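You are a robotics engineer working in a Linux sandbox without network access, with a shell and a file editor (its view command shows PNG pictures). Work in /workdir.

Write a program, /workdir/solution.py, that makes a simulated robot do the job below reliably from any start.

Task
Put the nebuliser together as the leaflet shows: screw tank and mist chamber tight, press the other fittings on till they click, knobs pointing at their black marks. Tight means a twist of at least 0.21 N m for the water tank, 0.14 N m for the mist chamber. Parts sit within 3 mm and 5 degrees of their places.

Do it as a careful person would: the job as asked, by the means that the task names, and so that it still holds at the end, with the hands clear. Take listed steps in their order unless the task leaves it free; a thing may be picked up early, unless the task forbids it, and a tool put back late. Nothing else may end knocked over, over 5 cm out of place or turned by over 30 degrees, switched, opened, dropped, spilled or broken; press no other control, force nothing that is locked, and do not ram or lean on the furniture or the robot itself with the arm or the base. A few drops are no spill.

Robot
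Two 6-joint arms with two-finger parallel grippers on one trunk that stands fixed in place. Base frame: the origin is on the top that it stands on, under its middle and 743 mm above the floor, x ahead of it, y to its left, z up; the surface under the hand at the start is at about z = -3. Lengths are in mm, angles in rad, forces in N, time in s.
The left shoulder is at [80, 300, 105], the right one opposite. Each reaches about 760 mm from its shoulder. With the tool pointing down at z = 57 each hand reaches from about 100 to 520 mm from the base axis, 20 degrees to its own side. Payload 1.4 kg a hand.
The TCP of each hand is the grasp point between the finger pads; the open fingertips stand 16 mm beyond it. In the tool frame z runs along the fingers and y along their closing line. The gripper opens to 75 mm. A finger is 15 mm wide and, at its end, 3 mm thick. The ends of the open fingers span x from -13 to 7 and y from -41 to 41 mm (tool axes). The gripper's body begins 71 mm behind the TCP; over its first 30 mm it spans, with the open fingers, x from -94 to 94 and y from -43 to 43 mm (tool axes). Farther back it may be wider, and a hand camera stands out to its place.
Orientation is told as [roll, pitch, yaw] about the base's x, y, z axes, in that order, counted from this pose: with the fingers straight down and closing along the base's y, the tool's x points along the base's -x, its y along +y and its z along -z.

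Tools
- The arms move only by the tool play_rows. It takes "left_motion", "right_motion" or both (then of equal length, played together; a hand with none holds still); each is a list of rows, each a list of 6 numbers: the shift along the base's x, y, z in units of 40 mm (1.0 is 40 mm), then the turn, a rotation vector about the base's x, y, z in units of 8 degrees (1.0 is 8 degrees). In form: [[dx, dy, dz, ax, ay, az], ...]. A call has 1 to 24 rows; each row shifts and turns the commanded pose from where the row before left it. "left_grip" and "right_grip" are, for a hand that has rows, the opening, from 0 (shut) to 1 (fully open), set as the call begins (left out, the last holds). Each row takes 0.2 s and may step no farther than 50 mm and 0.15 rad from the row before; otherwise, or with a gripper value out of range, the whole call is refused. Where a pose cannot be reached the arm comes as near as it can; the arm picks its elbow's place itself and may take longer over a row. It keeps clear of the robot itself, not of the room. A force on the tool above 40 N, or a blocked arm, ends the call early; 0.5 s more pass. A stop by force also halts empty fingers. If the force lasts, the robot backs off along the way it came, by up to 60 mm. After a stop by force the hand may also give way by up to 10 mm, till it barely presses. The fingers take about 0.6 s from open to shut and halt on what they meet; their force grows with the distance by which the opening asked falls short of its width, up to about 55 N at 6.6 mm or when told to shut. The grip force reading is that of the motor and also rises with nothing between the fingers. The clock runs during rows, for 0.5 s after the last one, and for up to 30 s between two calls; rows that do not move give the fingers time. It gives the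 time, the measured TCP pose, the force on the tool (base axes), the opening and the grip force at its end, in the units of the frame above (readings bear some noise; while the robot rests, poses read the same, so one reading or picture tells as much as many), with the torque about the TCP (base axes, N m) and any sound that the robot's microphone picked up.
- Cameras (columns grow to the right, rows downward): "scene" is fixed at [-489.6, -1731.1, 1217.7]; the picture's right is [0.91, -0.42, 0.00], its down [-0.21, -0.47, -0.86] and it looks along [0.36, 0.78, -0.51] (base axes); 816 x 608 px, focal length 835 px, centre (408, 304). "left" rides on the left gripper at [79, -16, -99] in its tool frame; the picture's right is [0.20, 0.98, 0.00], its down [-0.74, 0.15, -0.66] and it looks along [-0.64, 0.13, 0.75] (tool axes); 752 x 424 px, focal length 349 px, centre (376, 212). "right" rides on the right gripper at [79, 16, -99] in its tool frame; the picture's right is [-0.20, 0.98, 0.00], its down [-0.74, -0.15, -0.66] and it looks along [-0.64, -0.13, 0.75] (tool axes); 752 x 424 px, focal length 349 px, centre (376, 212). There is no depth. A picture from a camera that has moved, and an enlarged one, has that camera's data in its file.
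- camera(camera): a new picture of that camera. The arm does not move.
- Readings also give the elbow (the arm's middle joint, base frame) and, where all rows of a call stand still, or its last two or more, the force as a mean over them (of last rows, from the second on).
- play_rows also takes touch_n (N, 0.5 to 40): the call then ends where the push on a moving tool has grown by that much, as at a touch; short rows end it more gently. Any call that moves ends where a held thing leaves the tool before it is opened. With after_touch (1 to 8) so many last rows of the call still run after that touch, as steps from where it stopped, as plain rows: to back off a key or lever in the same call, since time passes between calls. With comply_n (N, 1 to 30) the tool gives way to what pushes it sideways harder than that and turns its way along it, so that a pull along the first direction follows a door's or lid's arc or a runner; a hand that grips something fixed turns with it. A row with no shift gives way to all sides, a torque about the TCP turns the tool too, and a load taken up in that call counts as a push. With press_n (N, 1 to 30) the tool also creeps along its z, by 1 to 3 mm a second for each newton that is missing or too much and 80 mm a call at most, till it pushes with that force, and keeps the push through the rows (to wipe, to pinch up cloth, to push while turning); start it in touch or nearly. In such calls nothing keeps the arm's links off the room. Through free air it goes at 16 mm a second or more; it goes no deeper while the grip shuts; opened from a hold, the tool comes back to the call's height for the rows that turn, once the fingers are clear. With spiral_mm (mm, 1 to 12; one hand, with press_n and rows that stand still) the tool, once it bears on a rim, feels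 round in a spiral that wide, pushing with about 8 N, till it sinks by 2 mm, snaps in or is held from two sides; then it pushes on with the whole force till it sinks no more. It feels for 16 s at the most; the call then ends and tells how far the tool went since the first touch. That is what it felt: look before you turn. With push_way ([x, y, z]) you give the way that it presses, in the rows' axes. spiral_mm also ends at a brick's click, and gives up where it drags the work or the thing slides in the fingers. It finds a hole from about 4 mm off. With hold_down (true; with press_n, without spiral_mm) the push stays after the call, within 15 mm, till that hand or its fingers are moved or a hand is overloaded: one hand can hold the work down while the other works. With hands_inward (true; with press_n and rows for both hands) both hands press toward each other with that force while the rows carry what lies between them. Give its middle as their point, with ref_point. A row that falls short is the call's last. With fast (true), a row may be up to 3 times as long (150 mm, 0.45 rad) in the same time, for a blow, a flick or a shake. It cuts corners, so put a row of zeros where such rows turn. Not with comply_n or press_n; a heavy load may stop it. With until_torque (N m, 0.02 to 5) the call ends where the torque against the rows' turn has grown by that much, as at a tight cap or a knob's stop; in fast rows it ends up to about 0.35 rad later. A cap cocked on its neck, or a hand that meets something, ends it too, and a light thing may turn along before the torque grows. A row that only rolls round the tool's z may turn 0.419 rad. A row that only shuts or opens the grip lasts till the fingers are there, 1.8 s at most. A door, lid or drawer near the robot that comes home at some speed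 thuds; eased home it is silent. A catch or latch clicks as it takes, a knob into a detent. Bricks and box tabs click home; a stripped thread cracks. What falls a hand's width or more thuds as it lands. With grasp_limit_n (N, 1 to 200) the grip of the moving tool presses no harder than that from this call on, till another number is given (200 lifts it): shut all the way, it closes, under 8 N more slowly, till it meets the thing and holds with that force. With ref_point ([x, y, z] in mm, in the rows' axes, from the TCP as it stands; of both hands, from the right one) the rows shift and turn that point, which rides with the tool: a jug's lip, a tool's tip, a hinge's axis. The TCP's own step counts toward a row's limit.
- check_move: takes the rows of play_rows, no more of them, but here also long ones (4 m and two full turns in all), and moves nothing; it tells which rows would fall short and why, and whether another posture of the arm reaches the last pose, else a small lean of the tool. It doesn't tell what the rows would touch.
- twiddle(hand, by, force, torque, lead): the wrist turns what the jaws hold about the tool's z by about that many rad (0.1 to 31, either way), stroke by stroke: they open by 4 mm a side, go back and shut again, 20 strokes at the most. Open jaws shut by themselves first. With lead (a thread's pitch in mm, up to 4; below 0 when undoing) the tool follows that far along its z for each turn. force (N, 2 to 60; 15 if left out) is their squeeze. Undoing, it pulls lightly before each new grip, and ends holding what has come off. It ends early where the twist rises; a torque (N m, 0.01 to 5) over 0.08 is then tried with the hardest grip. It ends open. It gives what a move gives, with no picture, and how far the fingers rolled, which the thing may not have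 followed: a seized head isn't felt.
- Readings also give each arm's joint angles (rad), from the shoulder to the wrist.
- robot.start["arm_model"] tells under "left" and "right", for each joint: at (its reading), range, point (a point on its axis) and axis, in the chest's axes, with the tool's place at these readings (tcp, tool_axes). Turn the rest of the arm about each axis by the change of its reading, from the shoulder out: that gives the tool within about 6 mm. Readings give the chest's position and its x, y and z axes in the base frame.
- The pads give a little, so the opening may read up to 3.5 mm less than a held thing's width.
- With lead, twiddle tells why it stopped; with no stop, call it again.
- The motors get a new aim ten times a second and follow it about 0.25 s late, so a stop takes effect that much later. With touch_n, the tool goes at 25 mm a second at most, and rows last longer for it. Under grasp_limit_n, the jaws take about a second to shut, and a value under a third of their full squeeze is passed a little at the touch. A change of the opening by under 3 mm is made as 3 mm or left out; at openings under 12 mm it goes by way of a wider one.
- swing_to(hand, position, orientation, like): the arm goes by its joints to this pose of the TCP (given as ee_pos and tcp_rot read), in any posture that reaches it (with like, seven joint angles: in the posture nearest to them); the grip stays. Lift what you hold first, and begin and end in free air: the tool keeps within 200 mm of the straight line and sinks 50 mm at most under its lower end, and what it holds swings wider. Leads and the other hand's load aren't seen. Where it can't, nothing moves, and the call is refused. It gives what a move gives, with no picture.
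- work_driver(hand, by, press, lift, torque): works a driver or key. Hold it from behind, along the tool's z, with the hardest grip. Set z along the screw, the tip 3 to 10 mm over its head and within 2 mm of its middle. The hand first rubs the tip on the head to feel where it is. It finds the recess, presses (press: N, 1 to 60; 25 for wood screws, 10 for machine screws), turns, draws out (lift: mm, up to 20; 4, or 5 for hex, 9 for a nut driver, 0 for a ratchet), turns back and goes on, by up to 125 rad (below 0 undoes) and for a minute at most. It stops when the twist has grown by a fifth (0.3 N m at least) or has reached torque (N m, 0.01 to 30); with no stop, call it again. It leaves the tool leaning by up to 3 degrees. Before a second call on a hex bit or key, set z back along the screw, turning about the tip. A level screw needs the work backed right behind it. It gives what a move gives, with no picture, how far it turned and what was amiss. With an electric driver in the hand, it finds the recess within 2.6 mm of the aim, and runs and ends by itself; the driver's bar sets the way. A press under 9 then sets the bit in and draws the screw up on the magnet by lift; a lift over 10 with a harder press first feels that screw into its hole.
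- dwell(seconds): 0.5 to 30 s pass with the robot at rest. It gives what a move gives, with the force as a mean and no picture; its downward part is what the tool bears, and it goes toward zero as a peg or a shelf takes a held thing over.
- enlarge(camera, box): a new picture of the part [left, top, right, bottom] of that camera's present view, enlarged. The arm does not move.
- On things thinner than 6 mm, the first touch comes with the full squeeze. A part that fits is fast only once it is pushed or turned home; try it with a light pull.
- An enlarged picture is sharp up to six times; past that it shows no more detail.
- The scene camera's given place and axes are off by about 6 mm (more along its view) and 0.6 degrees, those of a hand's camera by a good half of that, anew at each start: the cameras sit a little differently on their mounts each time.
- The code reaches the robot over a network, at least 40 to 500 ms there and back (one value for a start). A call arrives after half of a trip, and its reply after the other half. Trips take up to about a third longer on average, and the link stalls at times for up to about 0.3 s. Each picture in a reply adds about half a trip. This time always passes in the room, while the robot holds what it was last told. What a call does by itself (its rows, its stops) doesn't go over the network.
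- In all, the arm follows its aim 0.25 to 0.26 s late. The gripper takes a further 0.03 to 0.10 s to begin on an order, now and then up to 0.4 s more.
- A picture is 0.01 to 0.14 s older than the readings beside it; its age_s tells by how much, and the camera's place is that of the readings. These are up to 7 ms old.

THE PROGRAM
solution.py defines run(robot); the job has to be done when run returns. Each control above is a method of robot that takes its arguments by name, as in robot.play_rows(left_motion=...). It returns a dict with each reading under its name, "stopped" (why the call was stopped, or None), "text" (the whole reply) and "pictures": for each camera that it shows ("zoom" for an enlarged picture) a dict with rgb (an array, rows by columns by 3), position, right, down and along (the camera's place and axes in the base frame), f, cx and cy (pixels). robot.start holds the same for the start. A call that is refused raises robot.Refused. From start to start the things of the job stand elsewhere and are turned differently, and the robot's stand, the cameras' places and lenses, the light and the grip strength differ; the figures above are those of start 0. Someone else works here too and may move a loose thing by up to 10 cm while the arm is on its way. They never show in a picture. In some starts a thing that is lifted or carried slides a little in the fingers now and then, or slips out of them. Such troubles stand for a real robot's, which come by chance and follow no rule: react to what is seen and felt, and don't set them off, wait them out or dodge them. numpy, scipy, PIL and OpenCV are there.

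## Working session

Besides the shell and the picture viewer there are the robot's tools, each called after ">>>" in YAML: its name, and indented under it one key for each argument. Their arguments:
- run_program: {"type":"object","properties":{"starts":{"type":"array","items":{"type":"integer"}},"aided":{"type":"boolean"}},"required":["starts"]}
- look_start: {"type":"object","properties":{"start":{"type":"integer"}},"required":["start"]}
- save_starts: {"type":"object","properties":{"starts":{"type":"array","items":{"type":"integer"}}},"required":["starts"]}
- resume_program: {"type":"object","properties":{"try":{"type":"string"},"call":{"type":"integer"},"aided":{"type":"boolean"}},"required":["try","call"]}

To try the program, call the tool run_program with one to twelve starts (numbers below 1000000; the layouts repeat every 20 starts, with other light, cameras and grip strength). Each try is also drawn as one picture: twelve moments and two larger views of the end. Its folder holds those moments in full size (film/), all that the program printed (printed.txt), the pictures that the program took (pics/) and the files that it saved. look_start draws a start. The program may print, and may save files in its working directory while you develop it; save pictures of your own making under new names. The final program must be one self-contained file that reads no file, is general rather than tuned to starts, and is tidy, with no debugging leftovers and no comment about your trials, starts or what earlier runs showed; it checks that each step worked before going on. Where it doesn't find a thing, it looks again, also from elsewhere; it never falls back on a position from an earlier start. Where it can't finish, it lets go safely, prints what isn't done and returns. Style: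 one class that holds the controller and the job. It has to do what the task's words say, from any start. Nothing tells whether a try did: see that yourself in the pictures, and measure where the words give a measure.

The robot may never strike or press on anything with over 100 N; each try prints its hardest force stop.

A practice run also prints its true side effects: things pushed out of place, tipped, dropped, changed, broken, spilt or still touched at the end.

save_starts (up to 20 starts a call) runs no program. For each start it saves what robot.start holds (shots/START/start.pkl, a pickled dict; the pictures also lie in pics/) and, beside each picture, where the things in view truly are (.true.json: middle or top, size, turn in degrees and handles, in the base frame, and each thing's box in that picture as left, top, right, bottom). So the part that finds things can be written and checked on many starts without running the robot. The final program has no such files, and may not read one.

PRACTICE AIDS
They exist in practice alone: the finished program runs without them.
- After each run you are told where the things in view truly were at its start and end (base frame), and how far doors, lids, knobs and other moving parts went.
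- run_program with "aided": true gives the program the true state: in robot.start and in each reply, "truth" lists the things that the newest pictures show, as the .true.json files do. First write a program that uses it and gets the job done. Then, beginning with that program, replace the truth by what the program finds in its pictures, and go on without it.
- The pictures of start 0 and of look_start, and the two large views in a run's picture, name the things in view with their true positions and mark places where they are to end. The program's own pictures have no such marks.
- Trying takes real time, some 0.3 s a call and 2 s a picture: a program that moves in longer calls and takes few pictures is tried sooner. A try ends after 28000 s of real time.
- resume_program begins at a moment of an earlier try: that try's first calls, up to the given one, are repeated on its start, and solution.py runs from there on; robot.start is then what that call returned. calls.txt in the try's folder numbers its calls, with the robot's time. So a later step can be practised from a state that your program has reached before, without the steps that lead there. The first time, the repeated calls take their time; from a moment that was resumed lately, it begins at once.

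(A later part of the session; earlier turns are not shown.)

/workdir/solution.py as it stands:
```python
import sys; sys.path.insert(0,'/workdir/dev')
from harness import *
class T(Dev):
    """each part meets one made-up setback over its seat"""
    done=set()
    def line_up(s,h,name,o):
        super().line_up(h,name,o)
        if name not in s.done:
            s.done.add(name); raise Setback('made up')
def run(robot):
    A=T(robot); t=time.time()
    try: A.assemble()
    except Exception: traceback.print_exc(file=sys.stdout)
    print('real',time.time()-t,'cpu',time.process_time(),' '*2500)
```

View /workdir/pics/a.png

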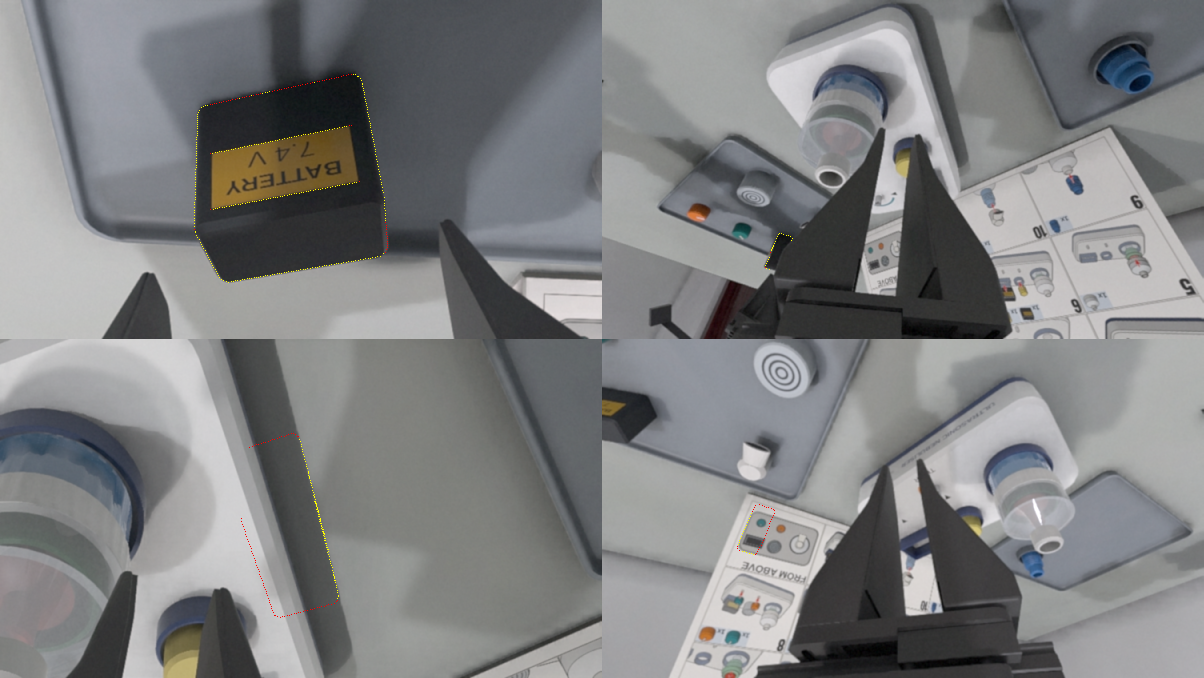

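```bash
cd /workdir; wc -l src/*.py; awk 'length>120' src/*.py; cat dev/build.sh
```

```text
  143 src/a_geometry.py
  106 src/b_shapes.py
  295 src/c_vision.py
  191 src/d_arm.py
   62 src/e_parts.py
  228 src/f_belief.py
  164 src/g_motion.py
  148 src/h_find.py
  337 src/i_job.py
 1674 total
#!/bin/bash
cat /workdir/src/*.py > /workdir/solution.py
```

```bash
cd /workdir; cat src/i_job.py
```

```text
    # ------------------------------------------------------------ choosing grasps

    def grasps(self, name):
        """Tool poses in the part's frame, by yaw and tilt, and its width at each yaw (0 where it can't be held)."""
        part = PARTS[name]
        widths = np.full(len(YAWS), part.width * self.size)
        if name == "battery pack":
            widths = self.size * np.select([abs(np.sin(YAWS)) < 0.01, abs(np.cos(YAWS)) < 0.01], [26, 50])
        if name == "mouthpiece":
            widths *= abs(np.cos(YAWS)) < 0.15
        return raised(GRASP_AXES, part.hold * self.size + TIP), widths

    def withdrawn(self, name, tools):
        """Grasping poses drawn back till the fingertips are above the part."""
        depth = (PARTS[name].height - PARTS[name].hold) * self.size + 8
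        result = tools.copy()
        result[..., :3, 3] += depth * tools[..., :3, 2] / tools[..., 2:3, 2]
        return result

    def room(self, hand, name, tools, opening):
        """How far the hand at work on a part is, at each tool pose, from everything else."""
        balls = hand_balls(self.arms[hand], min(opening, FULL_OPENING))
        points = placed(tools, balls[:, :3])
        over_rim = np.where(balls[:, 2] < -30, points[..., 2] - self.table - TRAY_RIM, np.inf)
        return (np.minimum(self.distances(points, [name]), over_rim) - balls[:, 3] + 8 * (balls[:, 2] > 5)).min(-1)

    def awkwardness(self, name, frame, gap, lift):
        """For each hand and grasp on the part at this pose: how cramped the arm, the fingers and the view are."""
        grasps, widths = self.grasps(name)
        tools, top = frame @ grasps, apply(frame, (PARTS[name].height * self.size + 15) * UP)
        stages, costs = np.array([tools, self.withdrawn(name, tools), raised(tools, lift)]), []
        for hand, arm in self.arms.items():
            joints = self.posture(hand, stages)
            spare, room = leeway(arm, joints).min(0), np.zeros(tools.shape[:2])
            for width in np.unique(widths[widths > 0]):
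                some = (spare > 0.04) & (widths == width)[:, None]
                room[some] = self.room(hand, name, stages[:, some], width + gap).min(0)
            sight = self.distances(np.linspace((tools @ arm.mount)[..., :3, 3], top, 8), [name]).min(0)
            cost = (4 / np.maximum(room, 0.1)) ** 2 + (0.08 / np.maximum(spare, 0.01)) ** 2
            cost += np.clip(2 - sight / 6, 0, 3) + ((TILTS - 0.3) / 0.5) ** 2 + (joints[0, ..., 5] / 2) ** 2
            cost += (min(SIDES[hand] * top[1] + 100, 0) / 100) ** 2
            for poses in self.shunned:
                cost += 4 * np.exp(-(((tools - poses[hand]) / [0.8, 0.8, 0.8, 120]) ** 2).sum((-2, -1)))
            costs.append(np.where((room > 1) & (spare > 0.04), cost, np.inf))
        return np.array(costs)

    def leg(self, name, take, put, goal):
        """The easiest way to carry a part to a pose, given the awkwardness at both ends."""
        grasps, widths = self.grasps(name)
        same_grasp = np.where(np.eye(len(YAWS)) + (not PARTS[name].keyed), 0, np.inf)[..., None]
        total = take[:, :, None] + put[:, None] + same_grasp
        hand, first, second, tilt = np.unravel_index(total.argmin(), total.shape)
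        return SimpleNamespace(cost=total.min(), hand=HANDS[hand], grasp=grasps[first, tilt], width=widths[first],
                               goal=goal, spin=pose(axes=rot_z(YAWS[second] - YAWS[first])))

    def free_places(self, name):
        """Poses at which the part can be put down."""
        return [pose(spot, rot_z(yaw)) for spot in self.spots for yaw in YAWS[::4]
                if self.distances(spot[None] + 10 * UP, [name])[0] > PARTS[name].radius * self.size + 3]

    def plan(self, name):
        """The next leg of a part's way: to its seat (no goal), or to where it can be taken anew."""
        take = self.awkwardness(name, self.frame(name), 20, 50)
        put = self.awkwardness(name, self.seat(name), 10, PARTS[name].way * self.size + 15)
        legs = [self.leg(name, take, put, None)]
        if legs[0].cost > 4:
            for place in self.free_places(name):
                there = self.awkwardness(name, place, 20, 50)
                legs.append(self.leg(name, take, there, place))
                legs[-1].cost += 3 + 1.5 * self.leg(name, there, put, None).cost
        best = min(legs, key=lambda leg: leg.cost)
        if best.cost == np.inf:
            raise Setback(f"no hand can bring the {name} to its place")
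        return best

    # ------------------------------------------------------------ carrying

    def tool_for(self, hand, name, frame):
        """The tool's pose that brings the held part to that pose."""
        return frame @ inverse(self.frame(name)) @ self.tool(hand)

    def off_seat(self, name):
        return inverse(self.seat(name)) @ self.frame(name)

    def engaged(self, name):
        """Whether the part has entered its seat."""
        x, y, z = self.off_seat(name)[:3, 3]
        return self.clicked() or (np.hypot(x, y) < 8 and z < PARTS[name].mouth * self.size - 3.5)

    def clicked(self):
        return "snap" in self.heard or "click" in self.heard

    def close_on(self, hand, name, width):
        """Shuts the fingers on the part; where they meet something broader below, once more a little higher."""
        for _ in range(2):
            self.grip(hand, 0, PARTS[name].squeeze)
            if width - 9 < self.opening(hand) < width + 3:
                return
            self.grip(hand, max(self.opening(hand), width) + 10)
            self.settle(hand, raised(self.tool(hand), 2.5), 1)
        self.slide(hand, self.withdrawn(name, self.tool(hand)))
        raise Setback(f"the fingers missed the {name}")

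    def grasp(self, name, leg):
        hand = leg.hand
        self.travel(hand, self.withdrawn(name, self.frame(name) @ leg.grasp), leg.width + 20)
        if not self.fit(self.close_up(hand, name, 15), [name], STANDING, FAIR_FIT):
            raise Setback(f"the {name} isn't where it was")
        tool = self.frame(name) @ leg.grasp
        self.settle(hand, self.withdrawn(name, tool), 4)
        self.slide(hand, tool)
        self.settle(hand, tool, 1.2)
        self.close_on(hand, name, leg.width)
        self.believe(name, hand, self.frame(name), GRASPED_FLAT if name == "battery pack" else GRASPED)

    def look_at_load(self, hand, name):
        """Sees how the part sits in the fingers. False if that is far from how it sat."""
        return self.fit(self.close_up(hand, name, 15), [name], SLID)

    def let_go(self, hand, name, opening):
        self.drive(hand, [self.joints(hand)], press=0)
        self.grip(hand, opening)
        if self.opening(hand) < min(opening, FULL_OPENING) - 5:
            self.grip(hand, max(self.opening(hand) - 4, 1))  # fingers that are spread against something would drag it
        self.slide(hand, self.withdrawn(name, self.tool(hand)))

    def leave_in_seat(self, hand, name):
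        self.believe(name, "unit", self.seat(name), FITTED)
        self.doubt("unit", UNIT_TOUCHED)
        self.let_go(hand, name, max(self.opening(hand), PARTS[name].width * self.size) + 10)

    def put_down(self, hand, name, place):
        self.travel(hand, self.tool_for(hand, name, raised(place, 25)))
        self.look_at_load(hand, name)
        self.slide(hand, self.tool_for(hand, name, raised(place, -1)), 6, press=3)
        self.believe(name, "table", place, STANDING)
        self.let_go(hand, name, self.opening(hand) + 20)

    def line_up(self, hand, name, offset):
        """Brings the held part to that pose over its seat, by sight of both."""
        self.look_at_load(hand, name)
        if not self.fit(self.picture(hand), self.group("unit"), UNIT_PUSHED):
            raise Setback("the unit isn't where it was")
        for close_enough in (0.8, 1.0, 1.2, 1.4, 1.6):
            self.settle(hand, self.tool_for(hand, name, self.seat(name) @ offset))
            view = self.close_up(hand, name, 30)
            self.fit(view, [name], SLID)
            self.fit(view, self.group("unit"))
            goal, frame = self.seat(name) @ offset, self.frame(name)
            if separation(frame, raised(goal, np.clip(frame[2, 3] - goal[2, 3], -3, 3))) < close_enough:
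                return

    # ------------------------------------------------------------ fastening

    def bear_down(self, hand, line, force):
        """Pushes straight down with the tool near the upright through `line`, jiggling so that nothing binds."""
        arm, place = self.arms[hand], self.tool(hand)[:3, 3]
        aim = pose(place + (line[:3, 3] - place) * [0.4, 0.4, 0], line[:3, :3])
        joints = self.posture(hand, aim) - self.slack[hand]
        sideways = 3 * np.array([(0, 0), (1, 0), (0, 1), (-1, 0), (0, -1), (0.5, 0), (0, 0), (0, 0)])
        return self.play(hand, joints + strain(arm, joints, np.c_[sideways, np.full(len(sideways), -force)]))

    def insert(self, hand, name, spin):
        """Brings the held part into its seat and fastens it; where it lands on the rim or jams, it is lined up anew."""
        part, as_taken = PARTS[name], inverse(self.tool(hand)) @ self.frame(name)

        def offset(height, aside=(0, 0)):
            return pose([*aside, height * self.size]) @ spin

        def over_seat(*where):
            return self.tool_for(hand, name, self.seat(name) @ offset(*where))

        hover = 4 + (part.way if part.fit == "rest" else part.mouth)
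        self.travel(hand, over_seat(part.way + 15))
        if hover < part.way:
            self.line_up(hand, name, offset(part.way + 4))
            self.slide(hand, over_seat(hover), 4)
        for aside in ((0, 0), (0, 0), (0, 1.5), (0, -1.5), (1.5, 0), (-1.5, 0)):
            self.line_up(hand, name, offset(hover, aside))
            slid = separation(self.tool(hand) @ as_taken, self.frame(name)) > 2.5
            if slid and part.keyed and not self.turn_shows(name) and len(self.shunned) < 2:
                raise Setback(f"the {name} has slid in the fingers")
            self.slide(hand, over_seat(part.mouth - 6, aside), 3, press=2)
            for force in (5, 9):
                if not self.engaged(name):
                    self.bear_down(hand, over_seat(0, aside), force)
                    self.look_at_load(hand, name)
            if self.engaged(name) and self.fasten(hand, name, spin):
                return
            self.slide(hand, over_seat(hover + 3), 4)
            self.doubt("unit", UNIT_TOUCHED)
        raise Setback(f"the {name} doesn't go in")

    def press_home(self, hand, line):
        """Presses harder and harder. True if the part clicked."""
        for force in (8, 14, 19, 24, 28, 32):
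            if self.clicked() or not self.bear_down(hand, line, force):
                break
        return self.clicked()

    def fasten(self, hand, name, spin):
        """Brings a part that has entered its seat home. True if it is fast as far as can be felt and heard."""
        line = self.tool_for(hand, name, self.seat(name) @ spin)
        if PARTS[name].fit == "click":
            return self.press_home(hand, line)
        if self.off_seat(name)[2, 3] > 3:
            self.bear_down(hand, line, 5)
        return PARTS[name].fit == "rest" or self.screw(hand, name)

    def screw(self, hand, name):
        """Turns the held part clockwise about its own axis, stroke by stroke. True once it is tight."""
        arm, width = self.arms[hand], PARTS[name].width * self.size
        axis, first, thread = pose(self.seat(name)[:3, 3] * [1, 1, 0]), self.tool(hand), self.off_seat(name)[2, 3]
        turned_by, easy, stiff_steps = 0.0, False, 0

        def arc(angles):
            level = raised(first, -min(0.55 * turned_by, thread))
            return np.array([axis @ pose(axes=rot_z(angle)) @ inverse(axis) @ level for angle in angles])

        def angle_now():
            return turn_of(self.tool(hand)[:3, :3] @ first[:3, :3].T)[2]

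        def sweep(angle, pace, **options):
            return self.drive(hand, self.posture(hand, arc(np.linspace(angle_now(), angle, 24)[1:])), pace, **options)

        angles = np.linspace(-2.5, 2.5, 51)
        cramped = self.room(hand, name, arc(angles), width + 12) < 4
        blocked = angles[cramped | (leeway(arm, self.posture(hand, arc(angles))) < 0.08)]
        low, high = blocked[blocked < -0.15].max(initial=-2.5) + 0.1, blocked[blocked > 0.15].min(initial=2.5) - 0.1
        while turned_by < 18:
            if angle_now() < low + 0.1:
                self.drive(hand, [self.joints(hand)], press=0)
                self.grip(hand, width + 12)
                sweep(high if easy else min(high, low + 1.0), 30)
                self.settle(hand, arc([angle_now()])[0], 1.2)
                self.close_on(hand, name, width)
                easy = False
            before = angle_now()
            if easy:
                done = sweep(max(low, before - 0.62), 9, press=5, until_torque=0.15)
            else:
                done = sweep(before - 0.08, 9, press=5)  # the soft wrist gives 0.8 N m at most for so short a turn
            gained, twist = before - angle_now(), self.reading[hand + "_torque"][2]
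            turned_by += max(gained, 0.02)
            stiff_steps = stiff_steps + 1 if done and twist > PARTS[name].twist + WRIST_FRICTION else 0
            if stiff_steps >= (1 if gained < 0.018 else 4):  # what still gives then is the unit, turning along
                return True
            easy = done and twist < 0.22
        return False

    def is_home(self, hand, name):
        """Looks, if need be from several sides, whether a part that was let go sits in its place."""
        middle = PARTS[name].height * self.size / 2 * UP
        for yaw in (None, 0.7, -0.7):
            if yaw is not None:
                self.look_from(hand, apply(self.seat(name), middle), 200, yaw, 0.4)
            view = self.close_up(hand, name, 30)
            self.fit(view, [other for other in self.group("unit") if other != name], UNIT_PUSHED)
            if self.fit(view, [name], SLID):
                off = self.off_seat(name)
                if norm(apply(off, middle) - middle) < 2.7 and norm(off[:2, 2]) < 0.08:
                    return True
        return False

    def attempt(self, name):
        """Takes the part one leg on its way. True if it is then fitted."""
        part = PARTS[name]
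        self.locate(name)
        self.heard = ""
        leg, entered = self.plan(name), self.engaged(name)
        hand, fast = leg.hand, False
        self.grasp(name, leg)
        if entered:
            yaw = 0 if part.keyed else turn_of(self.off_seat(name)[:3, :3])[2]
            fast = self.fasten(hand, name, pose(axes=rot_z(yaw)))
        if not fast:
            self.slide(hand, raised(self.tool(hand), max(40, part.way + 15)))
            if not (self.look_at_load(hand, name) or self.look_at_load(hand, name)):
                raise Setback(f"the {name} doesn't sit in the fingers as it should")
            if leg.goal is not None:
                self.put_down(hand, name, leg.goal @ leg.spin)
                return False
            self.insert(hand, name, leg.spin)
        self.leave_in_seat(hand, name)
        return self.clicked() or self.is_home(hand, name)

    def free_hands(self):
        """Puts down what is still held."""
        for hand in HANDS:
            self.drive(hand, [self.joints(hand)], press=0)
            for name in self.carried_by(hand):
                if self.engaged(name):
                    self.leave_in_seat(hand, name)
                    continue
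                self.grip(hand, 0, PARTS[name].squeeze)
                if self.opening(hand) < 2.5:
                    self.believe(name, "table", self.frame(name), STANDING)
                    self.missing.add(name)
                    continue
                places = self.free_places(name)
                tools = self.tool_for(hand, name, np.array(places))
                spare = leeway(self.arms[hand], self.posture(hand, np.array([tools, raised(tools, 30)]))).min(0)
                room = self.room(hand, name, tools, self.opening(hand) + 20)
                self.put_down(hand, name, places[np.minimum(spare, room / 50).argmax()])

    def fit_part(self, name):
        self.shunned = []
        for _ in range(8):
            try:
                if self.shunned:
                    self.free_hands()
                    self.locate("unit")
                if self.attempt(name):
                    return
            except Setback as setback:
                print(f"{name}: {setback}")
                self.shunned.append({hand: self.tool(hand) for hand in HANDS})
        raise Setback(f"the {name} can't be fitted")

    def assemble(self):
        to_do = list(PARTS)
        try:
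            self.survey()
            while to_do:
                self.fit_part(to_do[0])
                to_do.pop(0)
        except Setback as setback:
            print(f"Stopped: {setback}. Not fitted: {', '.join(to_do)}.")
        with suppress(Setback):
            self.free_hands()
        for hand in HANDS:
            with suppress(Setback):
                self.park(hand)


def run(robot):
    Assembler(robot).assemble()
```

```bash
cd /workdir; cat src/g_motion.py src/h_find.py
```

```text
    # ------------------------------------------------------------ moving

    def take_over(self, hand):
        """Commands the pose that the arm has, so that later rows count from a known one.

        That is needed after a stop, which changes the commanded poses of both arms."""
        self.in_charge, self.command[hand] = hand, self.read_motors(hand)
        tool = forward(self.arms[hand], self.command[hand])
        angles = Rotation.from_matrix(tool[:3, :3] @ FINGERS_DOWN).as_euler("xyz")
        with suppress(Setback):
            self.reading = self.call("swing_to", hand=hand, position=tool[:3, 3].tolist(), orientation=angles.tolist(),
                                     like=self.reading[hand + "_joint angles"])
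        self.motors[hand] = self.read_motors(hand)

    def play(self, hand, commands, opening=None, **options):
        """Commands the postures, one a row. False if the robot stopped on the way."""
        arm = self.arms[hand]
        if np.isnan(commands).any():
            raise Setback("a place is out of reach")
        if hand != self.in_charge:
            self.take_over(hand)
        if opening is not None:
            options[hand + "_grip"] = float(np.clip(opening / FULL_OPENING, 0, 1))
        commands = in_short_steps(arm, np.vstack([self.command[hand], commands]))
        for first in range(0, len(commands) - 1, 24):
            some = commands[first:first + 25]
            shifts, turns = steps_between(forward(arm, some))
            options[hand + "_motion"] = np.c_[shifts / 40, np.degrees(turns) / 8].tolist()
            self.reading = self.call("play_rows", **options)
            self.command[hand], self.motors[hand] = some[-1], self.read_motors(hand)
            self.hindrance = self.reading["stopped"] or "out of reach" * ("out of reach" in self.reading["text"])
            if self.hindrance:
                self.take_over(hand)
                return False
        return True

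    def drive(self, hand, path, pace=30, opening=None, press=None, **options):
        """Leads the arm through the postures, commanding ahead of them by what its friction holds back.

        In touch with something, `press` is the force with which the tool bears down meanwhile."""
        arm, band = self.arms[hand], self.band[hand]
        if np.isnan(path).any():
            raise Setback("a place is out of reach")
        path = paced(arm, np.vstack([self.joints(hand), path]), pace)
        wake = path.copy()
        for row in range(1, len(path)):
            wake[row] = np.clip(wake[row - 1], path[row] - 0.006, path[row] + 0.006)
        heading = np.sign(path - wake) * np.clip(abs(path - wake) / 0.0012 - 0.5, 0, 1)
        commands = path + band.mean(0) + heading * (np.ptp(band, axis=0) / 2 + BACKLASH)
        commands += strain(arm, path, -(press or 0) * UP) - (1 - abs(heading)) * self.slack[hand]
        done = self.play(hand, np.vstack([commands[1:], commands[-1]]), opening, **options)
        after, far = self.motors[hand], np.ptp(path, axis=0) > 0.015
        self.slack[hand] = np.clip(np.where(far, wake[-1] - path[-1], path[0] - after), -BACKLASH, BACKLASH)
        if done and press is None and pace < 20:
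            telling = (path[-1] - wake[-1]) * [[-1], [1]] > STICKING / 3
            band += 0.6 * telling * np.clip(self.command[hand] - after - band, -STICKING / 2, STICKING / 2)
        self.shake(hand, np.ptp(path, axis=0).max())
        return done

    def move(self, hand, path, pace=30, **options):
        if not self.drive(hand, path, pace, **options):
            raise Setback(f"the {hand} arm was stopped ({self.hindrance})")

    def shake(self, hand, angle):
        """What was known of the joints' play fades as they move."""
        slot, kept = self.slots[hand, "play"], 0.9 * np.exp(-angle / 0.4)
        self.state[slot] *= kept
        self.covariance[slot] *= kept
        self.covariance[:, slot] *= kept
        self.doubt((hand, "play"), PLAY * np.sqrt(1 - kept ** 2))

    def slide(self, hand, tool, pace=12, **options):
        """Moves the tool straight to a pose."""
        self.move(hand, self.posture(hand, blend(self.tool(hand), tool, 8)), pace, **options)

    def settle(self, hand, tool, within=0.7):
        """Brings the tool close to a pose. A short run-up, always from the same side, gets past the friction."""
        goal, above = self.posture(hand, np.array([tool, raised(tool, 4)]))
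        run_up = np.where(above - goal < -0.001, -1, 1) * np.maximum(abs(above - goal), 0.8 * STICKING + BACKLASH)
        for _ in range(4):
            if separation(self.tool(hand), tool) < within:
                break
            self.move(hand, [goal + run_up], 3)
            self.move(hand, [goal], 1.2)

    def grip(self, hand, opening, squeeze=200):
        self.play(hand, np.tile(self.command[hand], (4 if opening else 8, 1)), opening, grasp_limit_n=squeeze)

    def distances(self, points, without=()):
        """How far points are from the robot's trunk and the things that stand on the table."""
        nearest = np.minimum(bulk_distance(points, TRUNK), 60)
        for name, (carrier, _) in self.anchors.items():
            if name not in without and name not in self.missing and carrier not in HANDS:
                local = apply(inverse(self.frame(name)), points) / self.size
                near = norm(local, axis=-1) < (200 if name == "unit" else 110)
                bulk = UNIT_BULK if name == "unit" else PARTS[name].bulk
                nearest[near] = np.minimum(nearest[near], self.size * bulk_distance(local[near], bulk))
        return nearest

    def headroom(self, hand, tools, opening):
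        """How far the hand and what it holds are, at each tool pose, from all that may stand about."""
        balls = hand_balls(self.arms[hand], opening)
        for name in self.carried_by(hand):
            points = apply(inverse(self.tool(hand)) @ self.frame(name), SHAPES[name].points[::7] * self.size)
            balls = np.vstack([balls, np.c_[points, np.ones(len(points))]])
        points, top = placed(tools, balls[:, :3]), LOOSE_HEIGHT
        if "unit" in self.missing:
            for name in self.carried_by("unit"):
                top = max(top, self.size * (PARTS[name].seat[2] + PARTS[name].height))
        return (np.minimum(self.distances(points), points[..., 2] - self.table - top) - balls[:, 3]).min(1)

    def travel(self, hand, tool, opening=None, mind_other=True):
        """Takes the hand to a pose by a way that leads over everything, the arm drawn in while it swings."""
        arm, other, start = self.arms[hand], other_hand(hand), self.tool(hand)
        way = np.linspace(start[:2, 3], tool[:2, 3], 8)
        if mind_other and norm(way - self.tool(other)[:2, 3], axis=1).min() < 330:
            self.park(other, (SIDES[other] * way[:, 1]).max() + 230)
        best = (-np.inf, None)
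        for lift in (0, 25, 50, 80, 120, 170):
            level = max(start[2, 3], tool[2, 3]) + lift - 25
            up, down = (self.posture(hand, blend(end, raised(end, max(level - end[2, 3], 0) * bool(lift)), 2))
                        for end in (start, tool))
            middle = self.tool(hand, (up[-1] + down[-1]) / 2)
            reach = (middle[:3, 3] - arm.points[0]) * [1, 1, 0]
            if abs(up[-1, 0] - down[-1, 0]) > 0.3:
                middle[:3, 3] += reach * (np.clip(norm(reach), 230, 340) / norm(reach) - 1)
            stops = np.vstack([self.joints(hand), up, self.posture(hand, middle), down[::-1], self.posture(hand, tool)])
            stops = np.clip(stops[~np.isnan(stops).any(1)], *(arm.limits.T + [[0.03], [-0.03]]))
            path = paced(arm, stops, 25)
            tools = self.tool(hand, path)
            room = self.headroom(hand, tools, max(self.opening(hand), opening or 0))
            gone, left = (norm(tools[:, :2, 3] - end[:2, 3], axis=1) for end in (start, tool))
            lack = (room - np.minimum(18, np.minimum(room[0] + gone / 2, room[-1] + left / 2) - 3)).min()
            lack = min(lack, 200 * leeway(arm, path[1:]).min())
            if lack > best[0]:
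                best = (lack, stops[1:])
            if lack >= 0:
                break
        self.move(hand, best[1], opening=opening)

    def park(self, hand, aside=0):
        """Lifts the hand above everything, that far to its side, but not much beyond the trays: a wall may be there."""
        base, side = self.arms[hand].points[0], SIDES[hand]
        aside = max(min(aside, max((side * spot[1] + 150 for spot in self.spots), default=np.inf)), side * base[1])
        place = self.tool(hand)[:3, 3]
        if side * place[1] < aside - 25 or norm(place[::2] - [base[0] + 200, self.table + PARKING_HEIGHT]) > 30:
            bearing = np.arctan2(side * aside - base[1], 200)
            tool = pose([base[0] + 200, side * aside, self.table + PARKING_HEIGHT], tool_axes(bearing, 0.8))
            self.travel(hand, tool, mind_other=False)

    def outlook(self, hand, target, distance, yaw=0.0, tilt=0.2):
        """A pose within reach from which the hand's camera sees the target clear of the fingers."""
        arm = self.arms[hand]
        bearing = np.arctan2(*(target - arm.points[0])[1::-1])
        ranges = distance * np.linspace(0.7, 1.7, 11), np.arange(-0.2, 1, 0.1), np.arange(-6, 7) / 4
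        choices = np.array(list(product(*ranges)))
        tools = np.array([pose(target, tool_axes(bearing + turn, lean)) @ pose(-apply(arm.mount, far * GAZE))
                          for far, lean, turn in choices])
        cost = norm((choices - [distance, tilt, yaw]) / [distance, 1, 3], axis=1)
        cost += 10 * (self.headroom(hand, tools, FULL_OPENING) < 20)
        cost += 100 * (leeway(arm, self.posture(hand, tools)) < 0.06)
        cost += 5 * (np.minimum(tools[:, 0, 3], (tools @ arm.mount)[:, 0, 3]) < arm.points[1, 0] + 30)
        return tools[cost.argmin()]

    # ------------------------------------------------------------ finding things

    def sightings(self, view, name):
        """Poses at which the view may show the thing standing on the table, the likeliest first."""
        eye, whole = inverse(self.viewpoint(view.camera)), name == "unit"
        half, step = (80, 8) if whole else (60, 4)
        middles = np.mgrid[90 + half:540:2 * half, -600:601:2 * half, 0:1].reshape(3, -1).T + self.floor(name) * UP
        seen = apply(eye, middles)
        shown = inside(view, project(view, seen), -view.f * half / np.maximum(seen[:, 2:], 1))
        shown &= (seen[:, 2] > 80) & (norm(seen, axis=1) < 540)
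        if not shown.any():
            return []
        level = shrunk(view, round(step / 2 * view.f / np.median(seen[shown, 2])))
        rate = scanner(level, self.hidden(level, view.camera))
        meshes = [SHAPES[thing] for thing in self.group(name)]
        mounted = np.array([pose()] + [pose(PARTS[thing].seat) for thing in self.carried_by(name)])
        shifts = np.mgrid[-half:half + 1:step, -half:half + 1:step, 0:1].reshape(3, -1).T
        yaws = TURNS_TO_TRY.get(name, [0])
        growths = (0.9, 1, 1.1) if self.covariance[0, 0] > 0.02 ** 2 else [1]
        found, best = [], []
        for middle, yaw in product(middles[shown], yaws):
            frame = eye @ pose(middle, self.size * rot_z(yaw))
            edges = visible_edges(level, meshes, frame @ mounted, range(len(meshes)), 1.5, -1000)
            spokes = edges.point - frame[:3, 3]
            for growth in growths:
                edges.point = frame[:3, 3] + growth * spokes
                scores = rate(edges, shifts @ eye[:3, :3].T)
                found.append((scores.max(), pose(middle + shifts[scores.argmax()], rot_z(yaw))))
        for score, frame in sorted(found, key=lambda sighting: -sighting[0]):
            if score > 0.35 and len(best) < 5 and all(separation(frame, other) > 25 for other in best):
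                if whole or self.distances(apply(frame, [10 * UP]), [name])[0] > 10:
                    best.append(frame)
        return best

    def floor(self, name):
        return self.table + TRAY_FLOOR * (name != "unit")

    def hidden(self, view, hand):
        """The pixels that the hand's own fingers cover."""
        own = pieces_of(hand)
        mask = np.zeros(view.rgb.shape[:2], np.uint8)
        for corners in stage(view, shapes_of(own), self.in_view(hand, own, self.state)).corners:
            cv2.fillConvexPoly(mask, np.int32(corners), 1)
        return mask

    def share_shown(self, view, name):
        """How much of a thing the view shows unhidden; nothing if what is there is far too light."""
        names = [name] + [other for other in self.scenery(view.camera) if other not in self.group(name)]
        meshes, frames = shapes_of(names), self.in_view(view.camera, names, self.state)
        corners = project(view, apply(frames[0], meshes[0].points))
        pixels = self.random.uniform(corners.min(0), corners.max(0), (400, 2))
        scene = stage(view, meshes, frames)
        faces = first_hit(view, scene, pixels)[0]
        shown = (scene.owner[faces] == 0) & inside(view, pixels)
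        lighter = looks(sample(view.rgb, pixels[None]))[0, :, 0] - LOOKS[scene.paint[faces], 0]
        if not shown.any() or np.median(lighter[shown]) > 0.85:
            return 0
        return shown.sum() / (first_hit(view, stage(view, meshes[:1], frames[:1]), pixels)[0] >= 0).sum()

    def pointer_turn(self, view, name):
        """How far a knob's white pointer lies round from where it is believed; None if it doesn't show."""
        frames = self.in_view(view.camera, [name], self.state)[0] @ np.array([pose(axes=rot_z(yaw)) for yaw in YAWS])
        seen = looks(sample(view.rgb, project(view, placed(frames, POINTER))))
        scores = (hue_match(seen, PAINT["white"]) - hue_match(seen, SHAPES[name].paint[0])).mean(1)
        return np.angle(np.exp(10 * scores) @ np.exp(1j * YAWS)) if np.ptp(scores) > 0.4 else None

    def examine(self, hand, name, enough=GOOD_FIT):
        """Takes a close look at a part that stands somewhere. True if it is there, and its turn is plain."""
        view = self.close_up(hand, name, 25)
        if "knob" in name:
            turn = self.pointer_turn(view, name) if self.fit(view, [name], STANDING, FAIR_FIT) else None
            if turn is None:
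                return False
            self.believe(name, self.anchors[name][0], self.frame(name) @ pose(axes=rot_z(turn)), STANDING)
        return self.fit(view, [name], STANDING, enough)

    def detect(self, view, name):
        """Looks for a missing thing all over the view. True if it is found."""
        known = self.state.copy(), self.covariance.copy(), dict(self.anchors)
        for frame in self.sightings(view, name):
            self.believe(name, "table", frame, UNIT_FOUND if name == "unit" else STANDING)
            if name == "unit":
                found = self.fit(view, self.group(name), None, SURE_FIT) and self.share_shown(view, name) > 0.55
            else:
                found = (self.fit(view, [name], None, FAIR_FIT) and self.share_shown(view, name) > 0.75
                         and self.examine(view.camera, name, SURE_FIT))
            if found:
                self.missing.discard(name)
                return True
            self.state, self.covariance, self.anchors = (value.copy() for value in known)
        return False

    def look_from(self, hand, target, distance, yaw=0.0, tilt=0.2, opening=NEARLY_SHUT):
        self.travel(hand, self.outlook(hand, target, distance, yaw, tilt), None if self.carried_by(hand) else opening)

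    def search(self, names):
        """Looks over the table from one place after another till none of the things is missing."""
        for (x, y, yaw), (hand, side) in product(LOOKOUTS, SIDES.items()):
            if self.missing.intersection(names):
                self.look_from(hand, np.array([x, side * y, self.table]), 330, side * yaw, 0)
                view = self.picture(hand)
                for name in names:
                    if name in self.missing:
                        self.detect(view, name)
        if self.missing.intersection(names):
            raise Setback("not found: " + ", ".join(sorted(self.missing.intersection(names))))

    def locate(self, name):
        """Looks at where a thing was last, and searches for it if it is gone."""
        for _ in range(3):
            self.search([name])
            place = apply(self.frame(name), (50 if name == "unit" else 15) * UP)
            hand = HANDS[int(place[1] < 0)]
            for yaw in (0, -np.sign(place[1]) * 0.8):
                self.look_from(hand, place, 280 if name == "unit" else 220, yaw, 0.1)
                if name == "unit" and self.fit(self.picture(hand), self.group(name), UNIT_PUSHED):
                    return
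                if name != "unit" and self.examine(hand, name):
                    return
            self.missing.add(name)
            self.detect(self.picture(hand), name)
        raise Setback(f"the {name} can't be made out")

    def calibrate(self):
        """Learns the arms' errors from seeing the fingers and the unit from several sides.

        The last look is from where the first was. False if the unit hasn't stayed in its place."""
        looks_at = [(hand, *stance) for hand in HANDS for stance in STANCES]
        fitted = []
        for hand, *stance in looks_at + looks_at[:1]:
            self.look_from(hand, apply(self.frame("unit"), 50 * UP), *stance)
            view = self.picture(hand)
            self.fit(view, pieces_of(hand)[:2])
            fitted.append(self.fit(view, ["unit"], None, SURE_FIT))
        return fitted[0] and fitted[-1] and fitted.count(False) < 2

    def survey(self):
        """Finds everything."""
        for _ in range(4):
            self.start_afresh()
            self.search(["unit"])
            if self.calibrate():
                break
        else:
            raise Setback("the unit can't be made out")
        self.search(list(PARTS))
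        self.spots = [self.frame(name)[:3, 3] for name in PARTS if name != "pleated tube"]
```

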